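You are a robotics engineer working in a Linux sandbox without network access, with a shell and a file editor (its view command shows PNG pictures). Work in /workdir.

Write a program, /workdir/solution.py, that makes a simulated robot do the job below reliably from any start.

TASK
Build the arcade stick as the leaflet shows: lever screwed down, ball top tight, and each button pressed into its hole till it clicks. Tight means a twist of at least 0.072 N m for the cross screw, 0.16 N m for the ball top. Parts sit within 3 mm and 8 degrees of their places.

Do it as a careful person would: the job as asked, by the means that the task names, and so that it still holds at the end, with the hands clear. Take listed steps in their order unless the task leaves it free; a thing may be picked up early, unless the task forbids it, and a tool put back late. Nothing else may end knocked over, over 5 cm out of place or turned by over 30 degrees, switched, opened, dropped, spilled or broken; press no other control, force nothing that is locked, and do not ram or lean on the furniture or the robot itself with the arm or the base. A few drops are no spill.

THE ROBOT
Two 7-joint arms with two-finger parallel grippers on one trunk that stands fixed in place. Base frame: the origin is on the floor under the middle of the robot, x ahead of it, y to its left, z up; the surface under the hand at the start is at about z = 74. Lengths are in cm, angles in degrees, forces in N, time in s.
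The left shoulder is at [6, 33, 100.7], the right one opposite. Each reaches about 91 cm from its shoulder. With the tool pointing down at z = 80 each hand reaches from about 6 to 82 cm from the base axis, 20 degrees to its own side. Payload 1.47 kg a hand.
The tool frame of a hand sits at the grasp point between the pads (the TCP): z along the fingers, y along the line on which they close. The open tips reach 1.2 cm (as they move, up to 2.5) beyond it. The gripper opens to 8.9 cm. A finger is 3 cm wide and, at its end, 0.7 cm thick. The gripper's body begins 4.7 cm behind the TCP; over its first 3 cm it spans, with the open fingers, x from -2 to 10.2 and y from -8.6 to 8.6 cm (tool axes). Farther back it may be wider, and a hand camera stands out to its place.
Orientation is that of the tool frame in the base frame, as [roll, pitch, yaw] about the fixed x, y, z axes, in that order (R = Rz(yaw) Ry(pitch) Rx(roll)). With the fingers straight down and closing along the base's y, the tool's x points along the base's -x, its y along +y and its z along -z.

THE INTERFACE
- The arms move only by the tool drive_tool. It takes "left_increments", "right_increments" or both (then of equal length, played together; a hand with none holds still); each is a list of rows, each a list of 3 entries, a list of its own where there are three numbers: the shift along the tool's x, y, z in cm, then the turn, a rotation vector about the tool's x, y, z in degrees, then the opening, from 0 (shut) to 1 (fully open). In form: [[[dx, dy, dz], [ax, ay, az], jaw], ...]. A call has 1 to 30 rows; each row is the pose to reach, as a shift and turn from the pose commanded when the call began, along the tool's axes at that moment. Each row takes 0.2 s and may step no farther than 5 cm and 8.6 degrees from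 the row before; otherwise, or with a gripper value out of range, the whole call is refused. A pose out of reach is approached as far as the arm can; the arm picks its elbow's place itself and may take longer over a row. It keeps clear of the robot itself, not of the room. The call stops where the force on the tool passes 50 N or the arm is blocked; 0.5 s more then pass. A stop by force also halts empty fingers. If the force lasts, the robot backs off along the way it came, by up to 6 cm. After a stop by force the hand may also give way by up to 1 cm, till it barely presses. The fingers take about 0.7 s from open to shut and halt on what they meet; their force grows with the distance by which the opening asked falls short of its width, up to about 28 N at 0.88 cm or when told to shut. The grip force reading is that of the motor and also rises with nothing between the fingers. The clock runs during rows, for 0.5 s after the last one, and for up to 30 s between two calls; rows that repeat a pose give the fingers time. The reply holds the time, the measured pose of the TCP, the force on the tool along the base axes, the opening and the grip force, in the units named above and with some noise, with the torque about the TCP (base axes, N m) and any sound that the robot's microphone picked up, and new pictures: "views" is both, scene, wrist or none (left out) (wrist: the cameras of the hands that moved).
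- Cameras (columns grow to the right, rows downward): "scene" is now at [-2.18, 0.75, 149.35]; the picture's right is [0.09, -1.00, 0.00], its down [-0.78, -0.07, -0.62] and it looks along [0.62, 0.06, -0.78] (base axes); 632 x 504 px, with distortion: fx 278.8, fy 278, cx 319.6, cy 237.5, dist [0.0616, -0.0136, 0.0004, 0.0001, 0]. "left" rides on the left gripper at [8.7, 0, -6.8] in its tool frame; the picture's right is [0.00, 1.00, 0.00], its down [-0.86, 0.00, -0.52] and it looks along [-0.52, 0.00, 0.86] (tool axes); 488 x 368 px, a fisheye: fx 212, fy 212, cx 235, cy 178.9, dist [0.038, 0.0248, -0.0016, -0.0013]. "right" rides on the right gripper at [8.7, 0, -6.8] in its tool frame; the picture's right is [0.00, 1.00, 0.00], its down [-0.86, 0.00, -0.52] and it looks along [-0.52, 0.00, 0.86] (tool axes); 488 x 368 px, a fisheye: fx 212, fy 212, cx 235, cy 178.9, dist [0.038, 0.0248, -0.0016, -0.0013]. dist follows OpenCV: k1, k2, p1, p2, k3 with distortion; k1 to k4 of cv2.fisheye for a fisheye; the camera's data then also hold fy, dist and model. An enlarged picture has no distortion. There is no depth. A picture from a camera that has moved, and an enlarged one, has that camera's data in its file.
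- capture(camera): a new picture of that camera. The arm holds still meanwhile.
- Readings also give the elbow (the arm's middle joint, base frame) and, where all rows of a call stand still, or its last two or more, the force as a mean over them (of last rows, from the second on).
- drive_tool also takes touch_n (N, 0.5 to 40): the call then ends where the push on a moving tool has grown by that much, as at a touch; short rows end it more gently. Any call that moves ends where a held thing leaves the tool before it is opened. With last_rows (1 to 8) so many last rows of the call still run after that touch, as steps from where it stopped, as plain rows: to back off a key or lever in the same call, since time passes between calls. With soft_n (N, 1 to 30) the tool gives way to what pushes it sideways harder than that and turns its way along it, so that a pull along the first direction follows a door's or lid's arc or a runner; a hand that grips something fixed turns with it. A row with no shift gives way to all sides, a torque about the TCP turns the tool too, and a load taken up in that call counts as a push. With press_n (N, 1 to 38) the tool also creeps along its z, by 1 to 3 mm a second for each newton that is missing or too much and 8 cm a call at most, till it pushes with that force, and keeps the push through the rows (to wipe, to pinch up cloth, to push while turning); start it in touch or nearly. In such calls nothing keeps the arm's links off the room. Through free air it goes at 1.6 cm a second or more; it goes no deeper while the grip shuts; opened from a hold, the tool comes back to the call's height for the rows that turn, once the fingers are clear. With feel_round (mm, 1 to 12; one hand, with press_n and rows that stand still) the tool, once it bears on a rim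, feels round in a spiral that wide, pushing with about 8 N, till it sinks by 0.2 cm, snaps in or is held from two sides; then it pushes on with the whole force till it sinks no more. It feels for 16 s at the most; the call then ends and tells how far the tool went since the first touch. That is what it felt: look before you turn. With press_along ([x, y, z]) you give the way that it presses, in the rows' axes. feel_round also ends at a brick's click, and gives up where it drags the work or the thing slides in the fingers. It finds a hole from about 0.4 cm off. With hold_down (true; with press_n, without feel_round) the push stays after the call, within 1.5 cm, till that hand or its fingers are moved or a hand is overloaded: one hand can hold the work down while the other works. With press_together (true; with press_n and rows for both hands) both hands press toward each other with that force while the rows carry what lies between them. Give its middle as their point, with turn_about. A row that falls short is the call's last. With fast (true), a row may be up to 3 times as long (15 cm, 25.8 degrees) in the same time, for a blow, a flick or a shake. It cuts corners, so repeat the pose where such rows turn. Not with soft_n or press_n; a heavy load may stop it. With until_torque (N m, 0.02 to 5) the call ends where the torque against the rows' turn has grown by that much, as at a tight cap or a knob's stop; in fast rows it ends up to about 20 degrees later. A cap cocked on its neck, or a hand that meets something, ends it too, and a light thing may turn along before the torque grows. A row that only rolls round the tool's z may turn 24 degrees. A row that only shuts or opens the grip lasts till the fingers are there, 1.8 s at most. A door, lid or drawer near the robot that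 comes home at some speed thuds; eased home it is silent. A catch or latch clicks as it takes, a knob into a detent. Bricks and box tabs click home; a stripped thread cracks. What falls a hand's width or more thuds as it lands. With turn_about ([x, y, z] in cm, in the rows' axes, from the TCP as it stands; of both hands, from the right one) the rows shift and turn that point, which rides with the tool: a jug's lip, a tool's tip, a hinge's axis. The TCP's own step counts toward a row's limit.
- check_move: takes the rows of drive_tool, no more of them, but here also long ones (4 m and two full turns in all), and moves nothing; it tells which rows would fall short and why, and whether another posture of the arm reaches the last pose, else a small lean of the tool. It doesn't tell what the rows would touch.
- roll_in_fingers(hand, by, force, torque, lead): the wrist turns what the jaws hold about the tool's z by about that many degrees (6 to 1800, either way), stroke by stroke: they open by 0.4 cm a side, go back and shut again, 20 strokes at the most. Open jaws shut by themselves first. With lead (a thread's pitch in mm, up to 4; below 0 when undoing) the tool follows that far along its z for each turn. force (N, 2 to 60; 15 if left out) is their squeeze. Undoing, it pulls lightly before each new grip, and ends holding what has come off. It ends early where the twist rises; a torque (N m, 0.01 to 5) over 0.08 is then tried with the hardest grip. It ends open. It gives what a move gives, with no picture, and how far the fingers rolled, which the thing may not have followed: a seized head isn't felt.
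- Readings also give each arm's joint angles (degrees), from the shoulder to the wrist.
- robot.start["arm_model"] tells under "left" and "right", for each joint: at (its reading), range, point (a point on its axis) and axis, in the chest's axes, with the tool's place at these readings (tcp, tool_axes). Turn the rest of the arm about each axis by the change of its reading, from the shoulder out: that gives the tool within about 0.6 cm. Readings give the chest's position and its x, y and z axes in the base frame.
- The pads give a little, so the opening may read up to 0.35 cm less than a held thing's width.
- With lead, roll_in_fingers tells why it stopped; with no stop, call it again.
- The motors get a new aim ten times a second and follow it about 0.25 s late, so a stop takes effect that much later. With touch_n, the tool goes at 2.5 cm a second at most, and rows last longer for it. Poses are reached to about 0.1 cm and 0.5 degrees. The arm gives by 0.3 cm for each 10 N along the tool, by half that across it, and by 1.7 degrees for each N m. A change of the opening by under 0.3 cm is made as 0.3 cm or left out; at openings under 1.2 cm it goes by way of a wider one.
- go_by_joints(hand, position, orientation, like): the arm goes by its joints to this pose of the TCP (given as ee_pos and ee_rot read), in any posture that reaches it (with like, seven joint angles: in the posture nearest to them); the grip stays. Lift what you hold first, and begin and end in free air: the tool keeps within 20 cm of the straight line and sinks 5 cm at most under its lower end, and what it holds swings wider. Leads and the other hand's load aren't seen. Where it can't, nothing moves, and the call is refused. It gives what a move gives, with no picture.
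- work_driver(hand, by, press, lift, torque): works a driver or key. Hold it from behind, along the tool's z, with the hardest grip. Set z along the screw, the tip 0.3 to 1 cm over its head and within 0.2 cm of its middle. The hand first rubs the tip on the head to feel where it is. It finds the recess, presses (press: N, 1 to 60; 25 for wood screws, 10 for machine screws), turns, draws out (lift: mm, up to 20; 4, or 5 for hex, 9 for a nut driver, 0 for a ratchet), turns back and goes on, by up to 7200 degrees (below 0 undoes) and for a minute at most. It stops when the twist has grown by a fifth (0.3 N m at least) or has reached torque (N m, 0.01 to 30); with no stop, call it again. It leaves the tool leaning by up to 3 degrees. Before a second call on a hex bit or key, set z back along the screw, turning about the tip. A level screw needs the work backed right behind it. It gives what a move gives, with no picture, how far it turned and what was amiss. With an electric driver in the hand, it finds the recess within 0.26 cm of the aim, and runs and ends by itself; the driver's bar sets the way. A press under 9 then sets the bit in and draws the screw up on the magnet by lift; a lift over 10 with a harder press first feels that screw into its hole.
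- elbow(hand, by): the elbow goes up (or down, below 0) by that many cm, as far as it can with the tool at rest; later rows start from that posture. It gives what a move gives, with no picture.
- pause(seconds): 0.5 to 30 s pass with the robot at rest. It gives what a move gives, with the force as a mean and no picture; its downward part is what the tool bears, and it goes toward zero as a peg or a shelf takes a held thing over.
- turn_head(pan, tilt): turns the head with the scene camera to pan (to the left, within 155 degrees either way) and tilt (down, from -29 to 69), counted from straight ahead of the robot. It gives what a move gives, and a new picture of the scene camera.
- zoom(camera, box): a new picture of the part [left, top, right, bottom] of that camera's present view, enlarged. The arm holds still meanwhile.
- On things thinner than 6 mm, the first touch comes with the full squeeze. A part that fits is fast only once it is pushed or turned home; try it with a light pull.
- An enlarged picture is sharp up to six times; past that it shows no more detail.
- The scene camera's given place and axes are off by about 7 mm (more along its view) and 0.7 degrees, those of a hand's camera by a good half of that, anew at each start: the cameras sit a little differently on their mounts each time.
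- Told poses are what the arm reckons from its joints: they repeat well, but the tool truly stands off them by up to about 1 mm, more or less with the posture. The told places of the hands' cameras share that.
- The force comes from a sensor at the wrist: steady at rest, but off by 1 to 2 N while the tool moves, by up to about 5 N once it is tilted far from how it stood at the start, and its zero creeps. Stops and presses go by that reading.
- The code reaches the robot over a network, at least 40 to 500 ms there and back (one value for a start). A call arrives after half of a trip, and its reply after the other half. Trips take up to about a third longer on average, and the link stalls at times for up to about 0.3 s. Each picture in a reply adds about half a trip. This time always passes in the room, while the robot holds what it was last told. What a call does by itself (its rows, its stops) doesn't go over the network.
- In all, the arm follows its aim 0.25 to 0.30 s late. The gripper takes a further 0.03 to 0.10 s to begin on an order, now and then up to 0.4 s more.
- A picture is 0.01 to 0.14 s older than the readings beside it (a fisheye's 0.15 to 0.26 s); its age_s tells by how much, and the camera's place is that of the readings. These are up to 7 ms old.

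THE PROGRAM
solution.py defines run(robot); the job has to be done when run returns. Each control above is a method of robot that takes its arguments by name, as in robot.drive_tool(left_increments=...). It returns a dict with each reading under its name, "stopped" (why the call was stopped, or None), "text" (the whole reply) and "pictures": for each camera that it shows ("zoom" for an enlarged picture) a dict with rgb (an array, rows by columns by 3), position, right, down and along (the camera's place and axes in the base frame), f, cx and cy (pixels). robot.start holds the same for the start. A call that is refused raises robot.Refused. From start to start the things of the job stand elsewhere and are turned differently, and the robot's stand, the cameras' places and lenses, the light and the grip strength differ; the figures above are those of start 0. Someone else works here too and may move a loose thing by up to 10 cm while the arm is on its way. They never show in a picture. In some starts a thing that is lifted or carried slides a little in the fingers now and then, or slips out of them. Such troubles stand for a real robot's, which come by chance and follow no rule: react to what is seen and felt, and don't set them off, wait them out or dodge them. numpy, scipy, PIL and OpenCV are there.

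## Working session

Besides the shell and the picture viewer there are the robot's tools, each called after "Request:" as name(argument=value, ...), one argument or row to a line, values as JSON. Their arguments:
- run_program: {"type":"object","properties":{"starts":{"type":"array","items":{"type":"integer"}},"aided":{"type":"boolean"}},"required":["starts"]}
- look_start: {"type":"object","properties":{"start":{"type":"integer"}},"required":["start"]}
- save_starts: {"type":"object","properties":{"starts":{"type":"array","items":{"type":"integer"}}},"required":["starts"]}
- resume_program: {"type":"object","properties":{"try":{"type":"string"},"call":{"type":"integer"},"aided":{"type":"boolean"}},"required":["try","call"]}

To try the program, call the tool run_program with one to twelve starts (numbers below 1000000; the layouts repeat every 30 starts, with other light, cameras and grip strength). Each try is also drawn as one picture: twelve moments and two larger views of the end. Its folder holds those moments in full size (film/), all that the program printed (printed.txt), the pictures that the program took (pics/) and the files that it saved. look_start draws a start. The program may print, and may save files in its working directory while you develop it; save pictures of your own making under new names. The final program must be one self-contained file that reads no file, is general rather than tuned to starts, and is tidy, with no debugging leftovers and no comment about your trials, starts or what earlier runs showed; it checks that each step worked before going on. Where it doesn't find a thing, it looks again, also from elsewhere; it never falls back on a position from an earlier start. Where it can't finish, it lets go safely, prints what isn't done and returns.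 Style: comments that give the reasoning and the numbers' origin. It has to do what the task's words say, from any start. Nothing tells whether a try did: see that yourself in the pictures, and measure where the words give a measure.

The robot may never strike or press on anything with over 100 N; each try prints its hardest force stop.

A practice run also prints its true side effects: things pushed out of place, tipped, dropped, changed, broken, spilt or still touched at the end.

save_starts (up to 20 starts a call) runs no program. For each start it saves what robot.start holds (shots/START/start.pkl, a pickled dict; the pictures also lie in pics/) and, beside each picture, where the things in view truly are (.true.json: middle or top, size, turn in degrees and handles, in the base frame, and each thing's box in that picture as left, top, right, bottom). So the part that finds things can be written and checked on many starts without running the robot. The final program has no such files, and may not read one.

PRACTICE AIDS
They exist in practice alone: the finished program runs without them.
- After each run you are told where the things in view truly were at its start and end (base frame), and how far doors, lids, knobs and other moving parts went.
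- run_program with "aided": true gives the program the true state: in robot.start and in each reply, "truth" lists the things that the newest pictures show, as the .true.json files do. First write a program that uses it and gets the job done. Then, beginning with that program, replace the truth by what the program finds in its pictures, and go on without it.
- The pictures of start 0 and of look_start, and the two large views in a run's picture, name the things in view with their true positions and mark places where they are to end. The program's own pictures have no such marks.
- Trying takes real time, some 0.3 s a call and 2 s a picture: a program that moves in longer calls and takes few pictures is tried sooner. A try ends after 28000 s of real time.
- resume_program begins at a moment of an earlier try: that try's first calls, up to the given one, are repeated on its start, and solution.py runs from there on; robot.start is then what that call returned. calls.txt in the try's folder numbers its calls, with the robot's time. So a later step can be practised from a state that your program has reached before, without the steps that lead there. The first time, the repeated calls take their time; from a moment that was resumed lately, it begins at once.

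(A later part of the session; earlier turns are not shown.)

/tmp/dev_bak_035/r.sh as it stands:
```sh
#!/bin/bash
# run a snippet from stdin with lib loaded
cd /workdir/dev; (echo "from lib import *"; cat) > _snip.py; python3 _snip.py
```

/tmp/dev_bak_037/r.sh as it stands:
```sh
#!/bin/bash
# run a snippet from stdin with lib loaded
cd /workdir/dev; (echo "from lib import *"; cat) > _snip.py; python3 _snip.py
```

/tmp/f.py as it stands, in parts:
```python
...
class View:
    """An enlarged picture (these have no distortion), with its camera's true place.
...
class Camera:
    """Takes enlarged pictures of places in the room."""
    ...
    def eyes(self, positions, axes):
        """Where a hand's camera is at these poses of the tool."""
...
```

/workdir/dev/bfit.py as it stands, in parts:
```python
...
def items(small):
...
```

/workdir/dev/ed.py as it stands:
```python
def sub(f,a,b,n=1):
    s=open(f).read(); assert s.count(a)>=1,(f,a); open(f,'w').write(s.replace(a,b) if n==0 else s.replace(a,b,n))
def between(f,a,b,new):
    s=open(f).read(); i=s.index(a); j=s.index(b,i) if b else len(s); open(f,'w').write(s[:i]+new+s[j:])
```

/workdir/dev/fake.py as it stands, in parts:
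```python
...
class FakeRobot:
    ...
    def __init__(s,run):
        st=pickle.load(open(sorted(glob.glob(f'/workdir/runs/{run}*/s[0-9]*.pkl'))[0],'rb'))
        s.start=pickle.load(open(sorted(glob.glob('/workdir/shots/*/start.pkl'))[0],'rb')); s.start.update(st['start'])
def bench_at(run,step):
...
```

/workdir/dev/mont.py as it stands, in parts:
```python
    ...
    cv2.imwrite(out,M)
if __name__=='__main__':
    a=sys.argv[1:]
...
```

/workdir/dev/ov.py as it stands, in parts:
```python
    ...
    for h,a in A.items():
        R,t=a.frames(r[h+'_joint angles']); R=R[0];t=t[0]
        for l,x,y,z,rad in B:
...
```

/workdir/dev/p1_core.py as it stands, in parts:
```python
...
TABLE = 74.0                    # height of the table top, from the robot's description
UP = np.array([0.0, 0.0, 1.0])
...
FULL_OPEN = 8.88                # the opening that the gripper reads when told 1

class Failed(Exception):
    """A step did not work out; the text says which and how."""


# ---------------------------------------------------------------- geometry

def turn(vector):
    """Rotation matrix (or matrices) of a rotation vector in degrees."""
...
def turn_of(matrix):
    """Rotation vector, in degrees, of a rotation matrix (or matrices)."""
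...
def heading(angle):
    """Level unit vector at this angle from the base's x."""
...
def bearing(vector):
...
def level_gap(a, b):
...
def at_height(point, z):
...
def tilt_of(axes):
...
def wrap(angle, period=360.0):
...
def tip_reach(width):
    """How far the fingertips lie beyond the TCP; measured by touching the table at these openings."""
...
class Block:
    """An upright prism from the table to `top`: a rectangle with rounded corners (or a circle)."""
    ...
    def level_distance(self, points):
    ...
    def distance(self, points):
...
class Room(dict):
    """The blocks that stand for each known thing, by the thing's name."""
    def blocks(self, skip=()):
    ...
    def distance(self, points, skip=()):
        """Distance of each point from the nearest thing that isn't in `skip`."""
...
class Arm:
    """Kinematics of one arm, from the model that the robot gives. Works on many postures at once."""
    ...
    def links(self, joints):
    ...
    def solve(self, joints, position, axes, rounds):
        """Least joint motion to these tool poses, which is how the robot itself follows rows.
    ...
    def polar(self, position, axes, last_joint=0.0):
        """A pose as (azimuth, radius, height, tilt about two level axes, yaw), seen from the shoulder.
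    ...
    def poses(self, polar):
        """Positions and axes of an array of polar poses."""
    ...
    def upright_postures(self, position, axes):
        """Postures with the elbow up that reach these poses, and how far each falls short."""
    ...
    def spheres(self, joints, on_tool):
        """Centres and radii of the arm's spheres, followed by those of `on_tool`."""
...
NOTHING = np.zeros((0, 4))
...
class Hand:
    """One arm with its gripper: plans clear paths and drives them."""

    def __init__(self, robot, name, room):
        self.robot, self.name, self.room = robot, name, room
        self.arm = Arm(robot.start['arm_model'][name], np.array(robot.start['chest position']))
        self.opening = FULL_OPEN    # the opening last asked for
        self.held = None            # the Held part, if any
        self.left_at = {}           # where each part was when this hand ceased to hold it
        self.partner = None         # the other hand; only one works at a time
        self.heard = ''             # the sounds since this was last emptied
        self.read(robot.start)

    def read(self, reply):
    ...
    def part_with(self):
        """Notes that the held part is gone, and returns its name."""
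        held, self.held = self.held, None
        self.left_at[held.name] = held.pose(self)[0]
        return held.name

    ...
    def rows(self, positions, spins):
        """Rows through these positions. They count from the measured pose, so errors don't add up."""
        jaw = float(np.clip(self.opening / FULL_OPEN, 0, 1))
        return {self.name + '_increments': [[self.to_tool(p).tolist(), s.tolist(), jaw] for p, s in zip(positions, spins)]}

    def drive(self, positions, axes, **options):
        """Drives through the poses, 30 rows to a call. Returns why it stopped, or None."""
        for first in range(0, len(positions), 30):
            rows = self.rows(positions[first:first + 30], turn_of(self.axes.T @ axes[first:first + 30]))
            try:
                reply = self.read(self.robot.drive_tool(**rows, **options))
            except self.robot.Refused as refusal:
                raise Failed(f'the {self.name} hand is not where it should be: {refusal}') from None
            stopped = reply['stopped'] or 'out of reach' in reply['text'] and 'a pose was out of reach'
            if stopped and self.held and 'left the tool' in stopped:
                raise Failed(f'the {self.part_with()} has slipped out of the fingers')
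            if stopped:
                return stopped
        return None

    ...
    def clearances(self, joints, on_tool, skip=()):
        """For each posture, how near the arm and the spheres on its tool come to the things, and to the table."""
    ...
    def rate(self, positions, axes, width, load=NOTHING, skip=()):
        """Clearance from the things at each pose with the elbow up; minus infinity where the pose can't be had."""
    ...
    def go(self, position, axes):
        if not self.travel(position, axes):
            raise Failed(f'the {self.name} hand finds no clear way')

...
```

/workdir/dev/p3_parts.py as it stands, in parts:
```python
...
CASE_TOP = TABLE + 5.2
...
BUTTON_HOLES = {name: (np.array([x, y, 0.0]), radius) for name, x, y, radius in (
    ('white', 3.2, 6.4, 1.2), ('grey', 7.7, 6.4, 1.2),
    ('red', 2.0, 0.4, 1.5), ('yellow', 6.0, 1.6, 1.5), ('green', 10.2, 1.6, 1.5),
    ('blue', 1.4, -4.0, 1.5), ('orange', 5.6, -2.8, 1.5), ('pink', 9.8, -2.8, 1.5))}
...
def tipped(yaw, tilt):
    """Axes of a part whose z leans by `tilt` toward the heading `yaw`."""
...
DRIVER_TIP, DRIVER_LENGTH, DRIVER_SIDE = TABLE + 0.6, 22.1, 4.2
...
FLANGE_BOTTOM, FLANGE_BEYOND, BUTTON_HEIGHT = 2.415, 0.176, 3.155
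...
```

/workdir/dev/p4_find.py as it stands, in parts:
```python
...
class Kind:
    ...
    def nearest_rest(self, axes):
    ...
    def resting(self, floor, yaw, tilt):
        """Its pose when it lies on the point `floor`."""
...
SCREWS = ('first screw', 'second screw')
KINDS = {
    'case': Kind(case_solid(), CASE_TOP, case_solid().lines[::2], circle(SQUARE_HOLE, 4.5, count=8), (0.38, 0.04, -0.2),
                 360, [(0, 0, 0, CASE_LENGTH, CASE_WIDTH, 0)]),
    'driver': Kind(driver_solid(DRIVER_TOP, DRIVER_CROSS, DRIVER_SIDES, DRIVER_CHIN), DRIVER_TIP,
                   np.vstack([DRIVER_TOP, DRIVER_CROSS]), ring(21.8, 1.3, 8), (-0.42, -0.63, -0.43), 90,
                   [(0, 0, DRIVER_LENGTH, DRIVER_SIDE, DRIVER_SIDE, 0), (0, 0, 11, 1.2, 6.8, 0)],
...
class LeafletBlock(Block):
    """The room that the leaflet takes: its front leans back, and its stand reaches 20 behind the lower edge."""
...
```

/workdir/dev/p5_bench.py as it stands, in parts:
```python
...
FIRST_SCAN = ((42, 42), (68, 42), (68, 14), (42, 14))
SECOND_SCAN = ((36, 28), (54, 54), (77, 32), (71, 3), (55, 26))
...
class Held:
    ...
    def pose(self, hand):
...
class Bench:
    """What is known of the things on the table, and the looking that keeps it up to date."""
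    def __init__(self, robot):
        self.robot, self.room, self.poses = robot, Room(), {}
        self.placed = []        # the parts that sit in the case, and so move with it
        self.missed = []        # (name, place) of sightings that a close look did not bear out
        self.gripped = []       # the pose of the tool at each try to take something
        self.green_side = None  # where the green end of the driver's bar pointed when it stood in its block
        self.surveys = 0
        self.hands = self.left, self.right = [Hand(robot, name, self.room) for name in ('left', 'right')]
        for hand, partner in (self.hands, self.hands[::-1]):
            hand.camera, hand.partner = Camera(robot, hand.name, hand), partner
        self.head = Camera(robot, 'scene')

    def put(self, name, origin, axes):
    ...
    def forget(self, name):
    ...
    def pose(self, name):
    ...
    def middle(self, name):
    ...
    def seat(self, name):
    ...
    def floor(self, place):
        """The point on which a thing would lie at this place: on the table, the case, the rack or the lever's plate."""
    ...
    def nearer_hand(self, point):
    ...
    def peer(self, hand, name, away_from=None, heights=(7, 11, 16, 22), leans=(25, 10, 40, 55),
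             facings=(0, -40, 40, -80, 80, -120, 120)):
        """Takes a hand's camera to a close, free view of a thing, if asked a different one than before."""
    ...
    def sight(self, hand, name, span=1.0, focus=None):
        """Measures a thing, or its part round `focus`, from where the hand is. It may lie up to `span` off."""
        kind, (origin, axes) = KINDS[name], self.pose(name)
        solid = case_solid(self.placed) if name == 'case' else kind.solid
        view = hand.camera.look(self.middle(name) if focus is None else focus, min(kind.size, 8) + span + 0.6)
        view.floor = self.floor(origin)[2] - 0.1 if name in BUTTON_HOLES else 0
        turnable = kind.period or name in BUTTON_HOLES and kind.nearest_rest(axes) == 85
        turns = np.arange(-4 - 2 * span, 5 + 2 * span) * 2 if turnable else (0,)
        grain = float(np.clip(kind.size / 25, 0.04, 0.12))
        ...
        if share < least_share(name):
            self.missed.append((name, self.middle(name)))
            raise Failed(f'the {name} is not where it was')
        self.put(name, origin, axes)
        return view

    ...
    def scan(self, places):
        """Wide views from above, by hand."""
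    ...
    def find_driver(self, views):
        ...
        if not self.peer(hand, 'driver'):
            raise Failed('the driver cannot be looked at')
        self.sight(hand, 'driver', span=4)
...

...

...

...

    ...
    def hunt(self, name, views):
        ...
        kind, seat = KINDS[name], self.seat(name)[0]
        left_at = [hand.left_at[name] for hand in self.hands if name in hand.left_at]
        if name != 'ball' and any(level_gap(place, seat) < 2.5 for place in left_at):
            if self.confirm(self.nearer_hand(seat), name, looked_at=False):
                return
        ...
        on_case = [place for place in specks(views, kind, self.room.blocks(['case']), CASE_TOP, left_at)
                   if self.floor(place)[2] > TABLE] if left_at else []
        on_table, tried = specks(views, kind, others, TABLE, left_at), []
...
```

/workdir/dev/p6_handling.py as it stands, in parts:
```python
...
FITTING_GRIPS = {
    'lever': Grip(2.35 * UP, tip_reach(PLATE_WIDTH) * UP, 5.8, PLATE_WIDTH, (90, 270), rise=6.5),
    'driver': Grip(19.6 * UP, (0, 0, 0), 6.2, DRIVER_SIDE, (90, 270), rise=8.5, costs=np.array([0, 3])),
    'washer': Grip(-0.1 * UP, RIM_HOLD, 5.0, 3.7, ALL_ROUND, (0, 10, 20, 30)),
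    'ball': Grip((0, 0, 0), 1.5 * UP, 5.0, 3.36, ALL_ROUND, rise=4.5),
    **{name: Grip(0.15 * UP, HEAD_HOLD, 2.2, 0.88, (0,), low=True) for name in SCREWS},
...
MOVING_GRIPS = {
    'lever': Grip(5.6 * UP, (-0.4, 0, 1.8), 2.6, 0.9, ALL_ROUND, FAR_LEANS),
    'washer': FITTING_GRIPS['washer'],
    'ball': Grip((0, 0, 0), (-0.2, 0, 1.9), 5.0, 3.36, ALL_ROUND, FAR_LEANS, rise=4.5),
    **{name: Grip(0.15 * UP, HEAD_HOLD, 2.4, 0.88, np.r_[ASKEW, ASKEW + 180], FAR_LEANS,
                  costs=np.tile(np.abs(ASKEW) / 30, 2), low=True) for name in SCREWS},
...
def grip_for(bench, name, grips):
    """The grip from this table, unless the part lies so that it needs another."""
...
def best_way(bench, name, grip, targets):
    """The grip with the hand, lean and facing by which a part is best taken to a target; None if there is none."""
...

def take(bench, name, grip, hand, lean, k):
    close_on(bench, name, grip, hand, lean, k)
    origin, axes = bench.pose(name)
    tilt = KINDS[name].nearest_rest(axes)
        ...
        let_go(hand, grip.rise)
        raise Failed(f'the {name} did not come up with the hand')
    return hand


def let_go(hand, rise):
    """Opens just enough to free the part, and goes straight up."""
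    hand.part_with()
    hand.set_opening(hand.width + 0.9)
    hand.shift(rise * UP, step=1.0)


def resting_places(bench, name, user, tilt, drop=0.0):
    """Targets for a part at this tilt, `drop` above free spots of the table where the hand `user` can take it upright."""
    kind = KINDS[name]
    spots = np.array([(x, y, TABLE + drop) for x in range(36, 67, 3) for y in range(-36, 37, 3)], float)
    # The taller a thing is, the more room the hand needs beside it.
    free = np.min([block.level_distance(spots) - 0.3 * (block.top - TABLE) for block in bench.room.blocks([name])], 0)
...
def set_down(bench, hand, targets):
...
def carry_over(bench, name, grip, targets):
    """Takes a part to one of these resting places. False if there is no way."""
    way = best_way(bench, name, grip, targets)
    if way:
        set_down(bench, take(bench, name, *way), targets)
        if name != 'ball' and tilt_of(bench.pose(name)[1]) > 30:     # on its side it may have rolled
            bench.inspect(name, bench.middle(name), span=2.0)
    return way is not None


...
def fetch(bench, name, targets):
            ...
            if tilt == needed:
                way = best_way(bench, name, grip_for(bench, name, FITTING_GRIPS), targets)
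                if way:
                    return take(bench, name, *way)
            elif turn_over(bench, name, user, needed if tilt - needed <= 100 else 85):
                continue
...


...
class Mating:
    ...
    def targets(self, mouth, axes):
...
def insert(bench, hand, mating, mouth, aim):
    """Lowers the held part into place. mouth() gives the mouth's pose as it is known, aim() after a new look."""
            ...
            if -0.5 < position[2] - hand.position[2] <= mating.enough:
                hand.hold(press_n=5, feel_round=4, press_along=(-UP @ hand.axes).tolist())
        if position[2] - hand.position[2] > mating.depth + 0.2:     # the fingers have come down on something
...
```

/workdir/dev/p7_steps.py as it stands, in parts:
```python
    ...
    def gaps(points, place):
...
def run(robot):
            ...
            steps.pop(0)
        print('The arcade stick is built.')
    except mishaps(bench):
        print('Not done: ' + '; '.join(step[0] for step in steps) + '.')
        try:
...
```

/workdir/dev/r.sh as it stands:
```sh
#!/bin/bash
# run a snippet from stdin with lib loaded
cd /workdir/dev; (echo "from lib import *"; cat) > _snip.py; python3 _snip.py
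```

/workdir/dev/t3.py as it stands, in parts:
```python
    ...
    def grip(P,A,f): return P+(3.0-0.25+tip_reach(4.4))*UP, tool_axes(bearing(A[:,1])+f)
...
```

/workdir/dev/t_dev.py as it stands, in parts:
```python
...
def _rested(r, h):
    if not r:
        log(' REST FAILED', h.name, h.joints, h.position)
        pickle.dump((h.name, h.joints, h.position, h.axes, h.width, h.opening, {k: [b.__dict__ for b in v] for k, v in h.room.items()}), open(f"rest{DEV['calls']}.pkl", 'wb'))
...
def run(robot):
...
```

```bash
cd /workdir/dev && cp -r /workdir/dev/p?_*.py /tmp/dev_bak_037/ 2>/dev/null; mkdir -p /tmp/bak_c9 && cp p?_*.py t_dev.py /tmp/bak_c9/ && python3 - <<'E'
from ed import *
sub('p1_core.py','''class Failed(Exception):
    """A step did not work out; the text says which and how."""
''','''class Failed(Exception):
    """A step did not work out; the text says which and how."""


class NoWay(Failed):
    """A hand has no clear path to where it should go."""
''')
sub('p1_core.py',"raise Failed(f'the {self.name} hand finds no clear way')","raise NoWay(f'the {self.name} hand finds no clear way')")
sub('p1_core.py','''    def __init__(self, robot, name, room):
        self.robot, self.name, self.room = robot, name, room
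''','''    def __init__(self, robot, name, room, partings):
        self.robot, self.name, self.room, self.partings = robot, name, room, partings
''')
sub('p1_core.py',"        self.left_at = {}           # where each part was when this hand ceased to hold it\n","")
sub('p1_core.py','''        self.left_at[held.name] = held.pose(self)[0]
''','''        self.partings.insert(0, (held.name, held.pose(self)[0]))
''')
sub('p5_bench.py','''        self.gripped = []  ''','''        self.partings = []      # (name, place) of each part as it left a hand, the latest first
        self.gripped = []  ''')
sub('p5_bench.py',"Hand(robot, name, self.room) for","Hand(robot, name, self.room, self.partings) for")
sub('p5_bench.py','''        left_at = [hand.left_at[name] for hand in self.hands if name in hand.left_at]
        if name != 'ball' and any(level_gap(place, seat) < 2.5 for place in left_at):
''','''        # The two screws can't be told apart, so either may lie where the other was lost.
        left_at = [place for other, place in self.partings if KINDS[other].solid is kind.solid
                   and not (other in self.placed and level_gap(place, self.seat(other)[0]) < 1)]
        if name != 'ball' and any(level_gap(place, seat) < 2.5 for place in left_at):
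''')
sub('p5_bench.py',"if self.floor(place)[2] > TABLE] if left_at else []","if self.floor(place)[2] > TABLE] if self.surveys > 1 else []")
sub('p6_handling.py','''def take(bench, name, grip, hand, lean, k):
    close_on(bench, name, grip, hand, lean, k)
    origin, axes''','''def lift(bench, name, grip, hand, lean, k):
    origin, axes''')
sub('p6_handling.py','''        raise Failed(f'the {name} did not come up with the hand')
    return hand

''','''        raise Failed(f'the {name} did not come up with the hand')
    return hand


def take(bench, name, grip, targets):
    """Takes a part so that it can be carried to one of the targets. Returns the hand; None if there is no way."""
    for _ in range(4):
        way = best_way(bench, name, grip, targets)
        if way is None:
            break
        with contextlib.suppress(NoWay):        # the next choice shuns the pose that could not be got to
            close_on(bench, name, *way)
            return lift(bench, name, *way)
    return None

''')
sub('p6_handling.py','''    way = best_way(bench, name, grip, targets)
    if way:
        set_down(bench, take(bench, name, *way), targets)
''','''    hand = take(bench, name, grip, targets)
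    if hand:
        set_down(bench, hand, targets)
''')
sub('p6_handling.py',"    return way is not None\n","    return hand is not None\n")
sub('p6_handling.py','''                way = best_way(bench, name, grip_for(bench, name, FITTING_GRIPS), targets)
                if way:
                    return take(bench, name, *way)
''','''                hand = take(bench, name, grip_for(bench, name, FITTING_GRIPS), targets)
                if hand:
                    return hand
''')
E
cat > sim.py <<'E'
"""Kinematic dry run: real planning, stubbed perception and contact. usage: sim.py mode seed layouts..."""
from lib import *
import time, traceback, copy
WORLDS=pickle.load(open('/workdir/dev/worlds.pkl','rb'))
ST=pickle.load(open(sorted(glob.glob('/workdir/shots/*/start.pkl'))[0],'rb'))
S=dict()
def say(*a): S['log'].append(f"[{S['robot'].calls}] "+' '.join(map(str,a)))
class Sim:
    class Refused(Exception): pass
    def __init__(s):
        s.start=ST; s.calls=0; s.rows=0; s.state={}
        for n in ('left','right'):
            arm=Arm(ST['arm_model'][n],np.array(ST['chest position'])); s.state[n]=dict(arm=arm,j=np.array(ST[n+'_joint angles'],float),w=FULL_OPEN)
        s.start={**ST,**s.reply()}
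    def fk(s,n):
        st=s.state[n]; R,t=st['arm'].links(st['j']); return R[0,6]@st['arm'].tcp+t[0,6],R[0,6]@st['arm'].tool
    def reply(s,**k):
        r=dict(stopped=None,text='',heard='')
        for n,st in s.state.items():
            p,A=s.fk(n); r.update({n+'_ee_pos':p,n+'_ee_rot':Rotation.from_matrix(A).as_euler('xyz',degrees=True),n+'_joint angles':st['j'].copy(),n+'_width':st['w'],n+'_force':np.zeros(3)})
        r.update(k); return r
    def pause(s,**k): s.calls+=1; return s.reply()
    def check_move(s,**k): s.calls+=1; return dict(text='')
    def drive_tool(s,**k):
        s.calls+=1; n='left' if 'left_increments' in k else 'right'; st=s.state[n]; p,A=s.fk(n); rows=k[n+'_increments']; hand=getattr(S['bench'],n)
        last=np.zeros(3),np.eye(3)
        for d,a,jaw in rows:
            if np.linalg.norm(d-last[0])>5.001 or np.linalg.norm(turn_of(last[1].T@turn(a)))>8.61: raise s.Refused('row too long')
            last=np.array(d),turn(a)
        for d,a,jaw in rows:
            s.rows+=1; goal=p+A@d
            if S.get('press') is not None and goal[2]<S['press'] and 'touch_n' in k: return s.reply(stopped='touch')
            j,short=st['arm'].solve(st['j'],goal,A@turn(a),4)
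            if short[0]>.05: j,short=st['arm'].solve(j,goal,A@turn(a),25)
            st['j']=j[0]; st['w']=max(jaw*FULL_OPEN,S['width'].get(n,0))
            if jaw*FULL_OPEN>S['width'].get(n,99)+.3: S['width'].pop(n)
            if short[0]>.4: say('short',n,j[0].round()); return s.reply(text='out of reach')
            if hand.held and hand.held.name not in('driver',) and len(rows)>6 and 'touch_n' not in k and S['rng'].random()<S['slip'] and S['slips']<3 and hand.held.name!='lever':
                S['slips']+=1; s.read_into(hand); drop(hand.held.name,hand.held.pose(hand)[0]); S['width'].pop(n,0); st['w']=0
                return s.reply(stopped='it has left the tool')
        return s.reply(heard='snap' if 'press_n' in k and 'feel_round' not in k else '')
    def read_into(s,hand): hand.read(s.reply())
    def go_by_joints(s,hand,like,**k): s.calls+=1; s.state[hand]['j']=np.array(like); return s.reply()
    def work_driver(s,**k): s.calls+=1; return s.reply(stopped='twist',heard='click')
    def roll_in_fingers(s,hand,**k): s.calls+=1; S['width'].pop(hand,0); return s.reply(stopped='twist')
def true_room(skip):
    r=Room(); r['leaflet']=[LeafletBlock(*S['world']['leaflet'],0)]
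    for n,p in S['world'].items():
        if n in KINDS and n not in skip: r[n]=KINDS[n].blocks(*p)
    return r
def drop(name,place):
    rng,kind=S['rng'],KINDS[name]; room=true_room([name])
    for _ in range(200):
        spread=4 if name in SCREWS or name=='washer' else 8
        p=at_height(place+rng.normal(size=3)*spread,TABLE); gaps={n:min(b.level_distance(p) for b in bs) for n,bs in room.items()}
        on=gaps['case']<-1.5
        if on: p[2]=CASE_TOP; gaps.pop('case')
        if min(gaps.values())>min(kind.size,1.6)+.1 and 30<p[0]<92 and (not on or all(level_gap(p,S['bench'].seat(n)[0])>3 for n in BUTTON_HOLES)): break
    tilt={'washer':0,'ball':int(rng.choice([0,30,60,90,120,150]))}.get(name, 80 if name in SCREWS else int(rng.choice([0,85,85,85,180,180])))
    S['world'][name]=kind.resting(p,rng.uniform(0,360),tilt); say('DROP',name,p.round(1),tilt)
def shove(name):
    rng,kind=S['rng'],KINDS[name]; room=true_room([name]); o,A=S['world'][name]
    for _ in range(200):
        p=o+heading(rng.uniform(0,360))*rng.uniform(5,10)
        if min(b.level_distance(p) for b in room.blocks())>kind.size+1.5 and min(level_gap(p,h.arm.shoulder) for h in S['bench'].hands)<82 and p[0]>32:
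            S['world'][name]=p,turn(rng.uniform(-20,20)*UP)@A; say('SHOVE',name,p.round(1)); return
def look(self,point,radius):
    S['robot'].calls+=2; v=View.__new__(View); v.eye=self.eyes(self.hand.position,self.hand.axes) if self.hand else None; return v
Camera.look=look
def sight(self,hand,name,span=1.0,focus=None):
    S['robot'].calls+=2; self.pose(name)
    if name in MOVING_GRIPS and name!='washer' and S['rng'].random()<S['shove'] and S['shoves']<3: S['shoves']+=1; shove(name)
    if name=='case': S['world']['case']=self.poses['case']
    o,A=S['world'][name]
    if level_gap(o+A@KINDS[name].middle,self.middle(name))>span+.5: raise Failed(f'the {name} is not where it was')
    if name!='driver' and KINDS[name].nearest_rest(A)%180==0 and not KINDS[name].period or name=='ball': A=self.poses[name][1]
    self.put(name,o,A)
Bench.sight=sight
def sight_held(self,hand): S['robot'].calls+=2
Bench.sight_held=sight_held
def seen_seated(self,hand,name): S['robot'].calls+=2; return level_gap(S['world'][name][0],self.seat(name)[0])<.6
Bench.seen_seated=seen_seated
def inspect(self,name,place,span=1.2):
    self.put(name,*S['world'][name]); hand=self.nearer_hand(place); eye=None; n=0
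    while n<2 and self.peer(hand,name,eye): eye=hand.camera.look(0,0).eye; n+=1
    if not n: self.forget(name); say('INSPECT no view',name,place.round(1))
    return n>0
Bench.inspect=inspect
def survey(self):
    if not self.surveys: self.room['unknown']=[Block((50,0),97,60,160),Block((100,0),101,40,160)]
    for h in self.hands:
        if not h.rest(): say('REST FAILED',h.name)
    n=sum(map(len,self.scan(FIRST_SCAN+SECOND_SCAN if self.surveys else FIRST_SCAN).values())); say('survey views',n)
    held=[h.held.name for h in self.hands if h.held]; self.room.pop('unknown',None)
    self.room['leaflet']=[LeafletBlock(*S['world']['leaflet'],.4)]
    for n in KINDS:
        if n not in self.placed and n not in held: self.put(n,*S['world'][n])
    if 'driver' not in held:
        hand=self.nearer_hand(self.middle('driver'))
        if not self.peer(hand,'driver'): raise Failed('the driver cannot be looked at')
        self.green_side=self.pose('driver')[1][:,1]
    self.surveys+=1
    for n in KINDS:
        if n not in self.placed and n not in held and (n in SCREWS+('red','ball') or tilt_of(S['world'][n][1])>30): self.inspect(n,self.middle(n))
Bench.survey=survey
def ball_axes(looks): return S['world']['ball'][1] if tilt_of(S['world']['ball'][1])>25 else np.eye(3)
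def search(view,solid,poses,*a): return 1,*poses[0]
def settle(views,solid,o,A,*a): return o,A,1
_close=close_on
def close_on(bench,name,grip,hand,lean,k):
    so=hand.set_opening
    def shut(w):
        if w==0: S['width'][hand.name]=grip.width
        return so(w)
    hand.set_opening=shut
    try: _close(bench,name,grip,hand,lean,k)
    except NoWay: say('noway',name,hand.name,lean,hand.arm.polar(*bench.gripped[-1]).round()); dump('noway'); raise
    finally: del hand.set_opening
    say('grip',name,hand.name[0],'lean',lean,'reach',round(level_gap(hand.position,hand.arm.shoulder)))
_part=Hand.part_with
def part_with(self):
    name=self.held.name; o,A=self.held.pose(self); b=S['bench']; slipped=self.width<.1; r=_part(self)
    if slipped: return r
    if name=='driver': S['world'][name]=at_height(o,DRIVER_TIP),A
    elif level_gap(o,b.seat(name)[0])<1.0: S['world'][name]=b.seat(name)
    else:
        kind=KINDS[name]; tilt=80 if name in SCREWS else kind.nearest_rest(A)
        S['world'][name]=kind.resting(b.floor(o+A@kind.centre),bearing(A[:,1])-90,tilt); say('set',name,o.round(1),tilt)
    return r
Hand.part_with=part_with
_press=press_button
def press_button(bench,name):
    S['press']=(bench.seat(name)[0]+(BUTTON_HEIGHT+tip_reach(0))*UP)[2]
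    try: _press(bench,name)
    finally: S['press']=None
def dump(tag):
    b=S['bench']; S['dumps']+=1
    pickle.dump(dict(poses=b.poses,placed=b.placed,world=S['world'],gripped=b.gripped,last=S.get('last'),hands=[(h.joints,h.opening,h.width,h.held) for h in b.hands]),open(f"/tmp/sim/{S['tag']}_{S['dumps']}_{tag}.pkl",'wb'))
_travel=Hand.travel
def travel(self,p,A): S['last']=self.name,p,A; return _travel(self,p,A)
Hand.travel=travel
_rest=Hand.rest
def rest(self):
    far=self.position[0]>35; r=_rest(self)
    if not r: say('REST FAILED',self.name,self.joints.round(),self.position.round())
    elif far and self is S['bench'].hands[0] and 0: say('rest')
    return r
Hand.rest=rest
_init=Bench.__init__
def init(self,robot): _init(self,robot); S['bench']=self
Bench.__init__=init
_print=print
def print(*a):
    say(*a)
    if str(a[0]).startswith('Setback'):
        if sys.exc_info()[0] not in (Failed,NoWay,WouldNotGoIn): say(traceback.format_exc())
        if 'slipped' not in a[0] and 'not where' not in a[0]: dump('setback')
def one(layout,seed,slip,shv):
    S.clear(); S.update(log=[],world=copy.deepcopy(WORLDS[layout]),width={},rng=np.random.default_rng(seed*100+layout),slip=slip,shove=shv,slips=0,shoves=0,dumps=0,tag=f'{layout}_{seed}')
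    if layout in (10,15,21): o,A=S['world']['ball']; S['world']['ball']=o,tipped(S['rng'].uniform(0,360),60)
    S['robot']=Sim(); t=time.time()
    try: run(S['robot'])
    except Exception: say('CRASH',traceback.format_exc())
    open(f"/tmp/sim/{S['tag']}.log",'w').write('\n'.join(S['log'])+'\n')
    odd=[l for l in S['log'] if any(k in l for k in ('Setback','CRASH','noway','short','FAILED','Not done','INSPECT','Still')) and 'slipped' not in l and 'not where it was' not in l]
    _print(S['tag'],'OK' if any('is built' in l for l in S['log']) else 'FAIL',S['robot'].calls,f'{time.time()-t:.0f}s',f"slips {S['slips']} shoves {S['shoves']}",' | '.join(l[:100] for l in odd[:7]),flush=True)
def load(f):
    d=pickle.load(open(f,'rb')); S.clear(); S.update(log=[],world=d['world'],width={},slip=0,shove=0,slips=0,shoves=0,dumps=90,tag='x',rng=np.random.default_rng(0)); S['robot']=r=Sim(); b=Bench(r)
    b.placed=d['placed']; b.gripped=d['gripped']; b.surveys=1
    for n,p in d['poses'].items(): b.put(n,*p)
    b.room['leaflet']=[LeafletBlock(*d['world']['leaflet'],.4)]
    for h,(j,op,w,held) in zip(b.hands,d['hands']): r.state[h.name].update(j=j,w=w); h.opening,h.held=op,held; h.read(r.reply())
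    return b,d
if __name__=='__main__':
    os.makedirs('/tmp/sim',exist_ok=True); seed=int(sys.argv[1])
    for k in sys.argv[2:]: one(int(k),seed,*((0,0) if seed==0 else (.004,.1)))
E
OMP_NUM_THREADS=1 timeout 500 python3 sim.py 0 0 && head -50 /tmp/sim/0_0.log
```

```text
Setback: the fingers did not get hold of the grey.
Setback: the fingers did not get hold of the grey.
Setback: the fingers did not get hold of the grey.
Setback: the fingers did not get hold of the grey.
Setback: the fingers did not get hold of the grey.
Setback: the fingers did not get hold of the grey.
Not done: bring the case within reach; set the lever in; set the first screw in; set the second screw in; drive the first screw; drive the second screw; put the driver back; put the washer on; screw the ball top on; set the white button in; press the white button home; set the grey button in; press the grey button home; set the red button in; press the red button home; set the yellow button in; press the yellow button home; set the green button in; press the green button home; set the blue button in; press the blue button home; set the orange button in; press the orange button home; set the pink button in; press the pink button home.
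0_0 FAIL 735 27s slips 0 shoves 0 
[40] survey views 8
[167] survey views 18
[296] survey views 18
[423] survey views 18
[552] survey views 18
[681] survey views 18
```

```bash
cd /workdir/dev && sed -i 's/^from lib import \*/exec(open("\/workdir\/dev\/lib.py").read())/' sim.py && OMP_NUM_THREADS=1 timeout 500 python3 sim.py 0 0 && head -50 /tmp/sim/0_0.log
```

```text
0_0 OK 590 17s slips 0 shoves 0 
[40] survey views 8
[88] grip grey l lean 0 reach 52
[92] set grey [36.  -6.  73.7] 0
[101] grip case l lean 0 reach 53
[113] grip lever l lean 0 reach 57
[141] grip first screw r lean 0 reach 70
[145] set first screw [ 35.7 -18.2  74.2] 80
[167] grip first screw l lean 0 reach 59
[207] grip second screw l lean 0 reach 71
[247] grip driver l lean 0 reach 46
[293] grip washer l lean 0 reach 67
[329] grip ball l lean 0 reach 60
[355] grip white r lean 0 reach 45
[386] grip grey l lean 0 reach 50
[417] grip red r lean 0 reach 57
[446] grip yellow r lean 0 reach 66
[475] grip green r lean 0 reach 39
[504] grip blue r lean 0 reach 60
[535] grip orange l lean 0 reach 45
[566] grip pink r lean 0 reach 54
[588] The arcade stick is built.
```

```bash
cd /workdir/dev && cat > sims.sh <<'E'
#!/bin/bash
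# sims.sh seed
export OMP_NUM_THREADS=1 OPENBLAS_NUM_THREADS=1
cd /workdir/dev
python3 sim.py $1 $(seq 0 2 29) > /tmp/sim/a$1.txt 2>&1 &
python3 sim.py $1 $(seq 1 2 29) > /tmp/sim/b$1.txt 2>&1
wait
cat /tmp/sim/a$1.txt /tmp/sim/b$1.txt | sort -n | awk '{ if (NF>8 || $2!="OK") print substr($0,1,420); else n++ } END {print n, "clean"}'
E
chmod +x sims.sh; ./sims.sh 0
```

```text
3_0 OK 674 17s slips 0 shoves 0 [295] Setback: the left arm would come down on something.
15_0 OK 801 30s slips 0 shoves 0 [146] Setback: the left arm would come down on something.
17_0 FAIL 141 10s slips 0 shoves 0 [75] short left [ -10.   43.    9.   39.  173.  -95. -137.] | [75] REST FAILED left [ -10.   43.    9.   39.  173.  -95. -137.] [ 56.  39. 106.] | [76] short left [  -9.   46.    8.   30.  173.  -95. -137.] | [76] REST FAILED left [  -9.   46.    8.   30.  173.  -95. -137.] [ 58.  39. 107.] | [77] short left [  -9.   48.   11.   24.  171.  -95. -137.] | [77] REST FAILED left [  -9. 
19_0 OK 665 18s slips 0 shoves 0 [268] Setback: the left arm would come down on something.
23_0 FAIL 808 17s slips 0 shoves 0 [344] Setback: neither hand can get at the white. | [435] Setback: neither hand can get at the white. | [527] Setback: neither hand can get at the white. | [619] Setback: neither hand can get at the white. | [711] Setback: neither hand can get at the white. | [804] Setback: neither hand can get at the white. | [804] Not done: set the white button in; press the white button home; set
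24_0 OK 675 19s slips 0 shoves 0 [167] Setback: the left arm would come down on something.
25_0 OK 551 15s slips 0 shoves 0 [316] noway white right 10 [ 20.  76.  78.  -1. -10.  -5.]
26_0 OK 596 16s slips 0 shoves 0 [504] noway blue left 0 [-18.  72.  78.   0.  -0.  78.]
28_0 FAIL 733 25s slips 0 shoves 0 [186] noway second screw left 15 [  -7.   65.   77.  -10.   11. -137.] | [186] noway second screw left 15 [  -7.   65.   77.  -10.   11. -137.] | [186] noway second screw left 15 [  -7.   65.   77.  -10.   11. -137.] | [186] noway second screw left 15 [  -7.   65.   77.  -10.   11. -137.] | [186] Setback: neither hand can get at the second screw. | [295] noway second screw left 15 [
21 clean
```

```bash
cd /workdir/dev && cat > s.sh <<'E'
#!/bin/bash
cd /workdir/dev; (echo "__name__='x'; exec(open('sim.py').read()); print=_print"; sed -n '/^def why/,$p' fake.py; cat) > _snip2.py; OMP_NUM_THREADS=1 python3 _snip2.py
E
chmod +x s.sh; ls /tmp/sim/*.pkl; for t in 3 15 19 24 17; do echo == $t; grep -B4 -m1 -E 'Setback|short' /tmp/sim/${t}_0.log; done; ./s.sh <<'E'
for f in ['3_0_1_setback','15_0_1_setback','19_0_1_setback','24_0_1_setback']:
    b,d=load(f'/tmp/sim/{f}.pkl'); h=getattr(b,d['last'][0]); p,A=d['last'][1:]
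    print(f,h.joints.round(),h.arm.upright_postures(p[None],A[None])[0][0].round(),h.arm.polar(p,A).round(),h.held and h.held.name)
    for j in (h.joints,h.arm.upright_postures(p[None],A[None])[0][0]):
        j=h.arm.solve(j,p-4*UP,A,8)[0]; c,r=h.arm.spheres(j,NOTHING); dd={n:(min(bl.distance(c[0]) .__sub__(r).min() for bl in bs)) for n,bs in b.room.items()}; n=min(dd,key=dd.get); print('  ',n,round(dd[n],1),h.clearances(j,NOTHING))
E
```

```text
/tmp/sim/15_0_1_setback.pkl
/tmp/sim/17_0_10_setback.pkl
/tmp/sim/17_0_1_noway.pkl
/tmp/sim/17_0_2_noway.pkl
/tmp/sim/17_0_3_noway.pkl
/tmp/sim/17_0_4_noway.pkl
/tmp/sim/17_0_5_setback.pkl
/tmp/sim/17_0_6_setback.pkl
/tmp/sim/17_0_7_setback.pkl
/tmp/sim/17_0_8_setback.pkl
/tmp/sim/17_0_9_setback.pkl
/tmp/sim/19_0_1_setback.pkl
/tmp/sim/23_0_1_setback.pkl
/tmp/sim/23_0_2_setback.pkl
/tmp/sim/23_0_3_setback.pkl
/tmp/sim/23_0_4_setback.pkl
/tmp/sim/23_0_5_setback.pkl
/tmp/sim/23_0_6_setback.pkl
/tmp/sim/24_0_1_setback.pkl
/tmp/sim/25_0_1_noway.pkl
/tmp/sim/26_0_1_noway.pkl
/tmp/sim/28_0_10_setback.pkl
/tmp/sim/28_0_11_noway.pkl
/tmp/sim/28_0_12_noway.pkl
/tmp/sim/28_0_13_noway.pkl
/tmp/sim/28_0_14_noway.pkl
/tmp/sim/28_0_15_setback.pkl
/tmp/sim/28_0_16_noway.pkl
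/tmp/sim/28_0_17_noway.pkl
/tmp/sim/28_0_18_noway.pkl
/tmp/sim/28_0_19_noway.pkl
/tmp/sim/28_0_1_noway.pkl
/tmp/sim/28_0_20_setback.pkl
/tmp/sim/28_0_21_noway.pkl
/tmp/sim/28_0_22_noway.pkl
/tmp/sim/28_0_23_noway.pkl
/tmp/sim/28_0_24_noway.pkl
/tmp/sim/28_0_25_setback.pkl
/tmp/sim/28_0_26_noway.pkl
/tmp/sim/28_0_27_noway.pkl
/tmp/sim/28_0_28_noway.pkl
/tmp/sim/28_0_29_noway.pkl
/tmp/sim/28_0_2_noway.pkl
/tmp/sim/28_0_30_setback.pkl
/tmp/sim/28_0_3_noway.pkl
/tmp/sim/28_0_4_noway.pkl
/tmp/sim/28_0_5_setback.pkl
/tmp/sim/28_0_6_noway.pkl
/tmp/sim/28_0_7_noway.pkl
/tmp/sim/28_0_8_noway.pkl
/tmp/sim/28_0_9_noway.pkl
/tmp/sim/3_0_1_setback.pkl
== 3
[132] grip first screw l lean 0 reach 71
[173] grip second screw l lean 0 reach 68
[214] grip driver l lean 0 reach 49
[260] grip washer l lean 0 reach 60
[295] Setback: the left arm would come down on something.
== 15
[118] grip orange l lean 0 reach 58
[122] set orange [39.  36.  73.7] 0
[133] grip pink r lean 0 reach 52
[137] set pink [36.  -9.  73.7] 0
[146] Setback: the left arm would come down on something.
== 19
[112] grip first screw l lean 0 reach 70
[152] grip second screw l lean 0 reach 70
[192] grip driver l lean 0 reach 52
[238] grip washer l lean 0 reach 69
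[268] Setback: the left arm would come down on something.
== 24
[40] survey views 8
[90] grip case r lean 0 reach 58
[104] grip lever l lean 0 reach 54
[128] grip first screw l lean 0 reach 70
[167] Setback: the left arm would come down on something.
== 17
[40] survey views 8
[75] short left [ -10.   43.    9.   39.  173.  -95. -137.]
3_0_1_setback [-42.  26.  56. 125. -32.  45. -70.] [ 12.  14.   0. 126.   0.  40. -93.] [-12.  48.  82.   0.  -0. -93.] None
   driver -0.6 (array([-0.556]), array([16.674]))
   driver 1.8 (array([1.848]), array([16.674]))
15_0_1_setback [-23.  38.  47. 107. -36.  51.  74.] [ 19.  27.   0. 109.   0.  44.  51.] [-19.  55.  81.   0.  -0.  51.] None
   driver -0.2 (array([-0.2]), array([15.57]))
   driver 1.6 (array([1.592]), array([15.57]))
19_0_1_setback [-41.  40.  58. 111. -42.  54.  -7.] [ 10.  23.   0. 113.   0.  44. -35.] [-10.  53.  82.   0.  -0. -35.] None
   driver -0.6 (array([-0.608]), array([17.044]))
   driver 1.3 (array([1.325]), array([17.044]))
24_0_1_setback [  -9.   71.   43.   41.  -41.   78. -114.] [   5.   65.    0.   43.   -0.   72. -126.] [  -5.   71.   81.    0.   -0. -126.] None
   driver -0.6 (array([-0.588]), array([15.594]))
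   driver 6.0 (array([7.888]), array([15.594]))
```

```bash
cd /workdir; grep -l "elbow" runs/*/calls.txt 2>/dev/null | head; cd dev; cat /tmp/sim/17_0.log | head -8; ./s.sh <<'E'
b,d=load('/tmp/sim/28_0_1_noway.pkl'); h=getattr(b,d['last'][0]); p,A=d['last'][1:]
print(h.joints.round(), b.poses['second screw'][0], b.poses['driver'][0], b.poses['case'][0])
why(h,p,A)
b,d=load('/tmp/sim/23_0_1_setback.pkl'); print(b.poses['white'][0], d['world']['leaflet'][0], bearing(d['world']['leaflet'][1][:,0]), [level_gap(b.poses['white'][0],h.arm.shoulder) for h in b.hands])
g=MOVING_GRIPS['white']
for lean in g.leans:
    P,T=g.poses(*b.pose('white'),lean); h=b.right
    print(lean,np.round(h.rate(P+.45*UP,T,g.opening,skip=['white']),1),np.round(h.rate(P+4*UP,T,g.opening,skip=['white']),1))
E
```

```text
[40] survey views 8
[75] short left [ -10.   43.    9.   39.  173.  -95. -137.]
[75] REST FAILED left [ -10.   43.    9.   39.  173.  -95. -137.] [ 56.  39. 106.]
[76] short left [  -9.   46.    8.   30.  173.  -95. -137.]
[76] REST FAILED left [  -9.   46.    8.   30.  173.  -95. -137.] [ 58.  39. 107.]
[77] short left [  -9.   48.   11.   24.  171.  -95. -137.]
[77] REST FAILED left [  -9.   48.   11.   24.  171.  -95. -137.] [ 59.  39. 108.]
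[78] short left [ -11.   50.   30.   21.  154.  -95. -133.]
[-32. -43.   0. 134.   0.  89.   0.] [71.308 25.388 74.444] [63.717 27.38  74.639] [57.237 -6.167 79.2  ]
from [ 32.  26. 108.  -0.   0.   0.] to [  -7.101   65.34    80.779  -10.283   10.921 -136.725] [   2.732   59.521    2.019   51.219    7.964   80.914 -141.952]
   30 [42. 97.] ok (-2.5, 23)
   35 [ 26. 108.] IK at 24 short 0.92 [  -2.   51.   10.   28.    2.  110. -126.] (5.4, 22)
   35 [ 26. 108.] ok (-0.7, 28)
   37 [ 26. 108.] ok (-2.9, 31)
   39 [ 26. 108.] ok (-2.9, 34)
   37 [ 26. 110.] IK at 23 short 0.87 [  -5.   45.    8.   29.    3.  115. -115.] (28.6, 0)
   38 [ 26. 110.] IK at 26 short 0.74 [  -1.   45.    9.   29.    4.  116. -130.] (28.6, 0)
   39 [ 26. 110.] ok (-2.3, 33)
   41 [ 26. 110.] ok (-2.3, 36)
[ 87.779 -28.715  74.   ] [80.213 -3.308 74.   ] -93.0 [102.44443818085922, 81.88077020775063]
0 [-inf -inf -inf -inf -inf -inf -inf -inf -inf -inf -inf -inf -inf -inf -inf -inf -inf -inf -inf -inf -inf -inf -inf -inf] [-inf -inf -inf -inf -inf -inf -inf -inf -inf -inf -inf -inf -inf -inf -inf -inf -inf -inf -inf -inf -inf -inf -inf -inf]
15 [-inf -inf -inf -inf -inf -inf -inf -inf -inf -inf -inf -inf -inf -inf -inf -inf -inf -inf -inf -inf -inf -inf -inf -inf] [-inf -inf -inf -inf -inf -inf -inf -inf -inf -inf -inf -inf -inf -inf -inf -inf -inf -inf -inf -inf -inf -inf -inf -inf]
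30 [-1.9 -1.7 -1.  -inf -inf -inf -inf -inf -inf -inf -inf -inf -inf -inf -inf -inf -inf -inf -inf -inf -inf -inf -inf -2.5] [-1.5 -0.5 -1.  -inf -inf -inf -inf -inf -inf -inf -inf -inf -inf -inf -inf -inf -inf -inf -inf -inf -inf -inf -inf -1.9]
45 [-1.9 -1.   0.4  0.5 -inf -inf -inf -inf -inf -inf -inf -inf -inf -inf -inf -inf -inf -inf -inf -inf -inf -inf -2.8 -2. ] [-0.6  0.3  0.4  0.5 -inf -inf -inf -inf -inf -inf -inf -inf -inf -inf -inf -inf -inf -inf -inf -inf -inf -2.8 -1.9 -1.8]
60 [-1.8 -0.5  0.6  0.7 -inf -inf -inf -inf -inf -inf -inf -inf -inf -inf -inf -inf -inf -inf -inf -inf -inf -2.8 -2.7 -1.9] [-0.5  0.5  0.6  0.7 -inf -inf -inf -inf -inf -inf -inf -inf -inf -inf -inf -inf -inf -inf -inf -inf -inf -2.6 -1.9 -1.4]
```

```bash
cd /workdir/dev; ls /workdir/runs/038_start173* | head -30; ./r.sh <<'E'
from fake import *
LT=pickle.load(open('leaflets.pkl','rb'))
for r in sorted(glob.glob('/workdir/runs/038_start*')):
    s=int(r.split('start')[1].split('_')[0]); st=pickle.load(open(r+'/s01.pkl','rb')); d=st['room']['leaflet'][0]
    if s%30 in LT:
        x=LT[s%30]; A=turn(x['yaw']*UP); o=at_height(x['centre'],TABLE)-9.4*A[:,1]; e=at_height(d['centre']-10*A[:,1],TABLE)
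        print(s,(e-o)@A,round(wrap(bearing(d['axes'][:,0])-x['yaw']),1), x.get('size'))
E
```

```text
calls.txt
film
film.png
log.txt
m001_sight_driver.jpg
m002_inspect_red.jpg
m003_inspect_ball.jpg
m004_inspect_firstscrew.jpg
m005_inspect_firstscrew.jpg
m006_inspect_secondscrew.jpg
m007_inspect_secondscrew.jpg
m008_sight_lever.jpg
m009_held_lever.jpg
m010_sight_case.jpg
m011_seat_lever.jpg
m012_sight_firstscrew.jpg
m013_inspect_firstscrew.jpg
m014_inspect_firstscrew.jpg
m015_sight_firstscrew.jpg
m016_sight_case.jpg
m017_held_firstscrew.jpg
m018_held_firstscrew.jpg
m019_sight_case.jpg
m020_seat_firstscrew.jpg
m021_sight_secondscrew.jpg
m022_inspect_secondscrew.jpg
m023_inspect_secondscrew.jpg
m024_sight_secondscrew.jpg
m025_sight_case.jpg
m026_held_secondscrew.jpg
144 [0.071 0.409 0.   ] 0.3 [42.0, 19.3, 26.5]
145 [ 0.077 -0.054  0.   ] -0.0 [42.0, 19.3, 26.5]
146 [-0.23  -0.155  0.   ] 1.0 [42.0, 19.3, 26.5]
147 [-0.148 -0.082  0.   ] -0.6 [42.0, 19.3, 26.5]
148 [-0.062 -0.863  0.   ] 1.7 [42.0, 19.3, 26.5]
149 [ 0.097 -0.206  0.   ] 0.0 [42.0, 19.3, 26.5]
153 [0.083 0.264 0.   ] 0.5 [42.0, 19.3, 26.5]
154 [-0.065  0.054  0.   ] -0.3 [42.0, 19.3, 26.5]
158 [-0.114  0.039  0.   ] -0.6 [42.0, 19.3, 26.5]
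165 [-0.341  0.204  0.   ] 0.2 [42.0, 19.3, 26.5]
169 [ 0.014 -0.195  0.   ] -1.0 [42.0, 19.3, 26.5]
173 [0.29  0.292 0.   ] -1.3 [42.0, 19.3, 26.5]
```

Request:
look_start(
  start=173,
)

```text
clock: 0.0
left_ee_pos: [44.36, 13.23, 99.86]
left_ee_rot: [-180.0, 0.0, -180.0]
left_force: [0.0, 0.0, 0.0]
left_wrist_torque: [0.0, 0.0, 0.0]
left_width: 8.89
left_finger_force: 0.1
left_joint angles: [40.2, -8.6, -12.2, 120.8, -2.0, 67.6, -151.1]
left_elbow: [7.32, 33.41, 130.41]
right_ee_pos: [40.6, -22.23, 105.99]
right_ee_rot: [180.0, 0.1, -180.0]
right_force: [0.0, 0.0, 0.0]
right_wrist_torque: [0.0, 0.0, 0.0]
right_width: 8.89
right_finger_force: 0.0
right_joint angles: [77.7, -36.0, -44.8, 122.7, -24.6, 85.0, -138.8]
right_elbow: [6.6, -47.7, 126.61]
chest position: [0.01, 0.02, 100.71]
chest axes: [[1.0, -0.0002, 0.0], [0.0002, 1.0, 0.0], [0.0, 0.0, 1.0]]
head pan, tilt: [1.2, 52.0]
pictures: runs/039_start173/pics/000_scene.png, runs/039_start173/pics/000_right.png, runs/039_start173/pics/000_left.png
```

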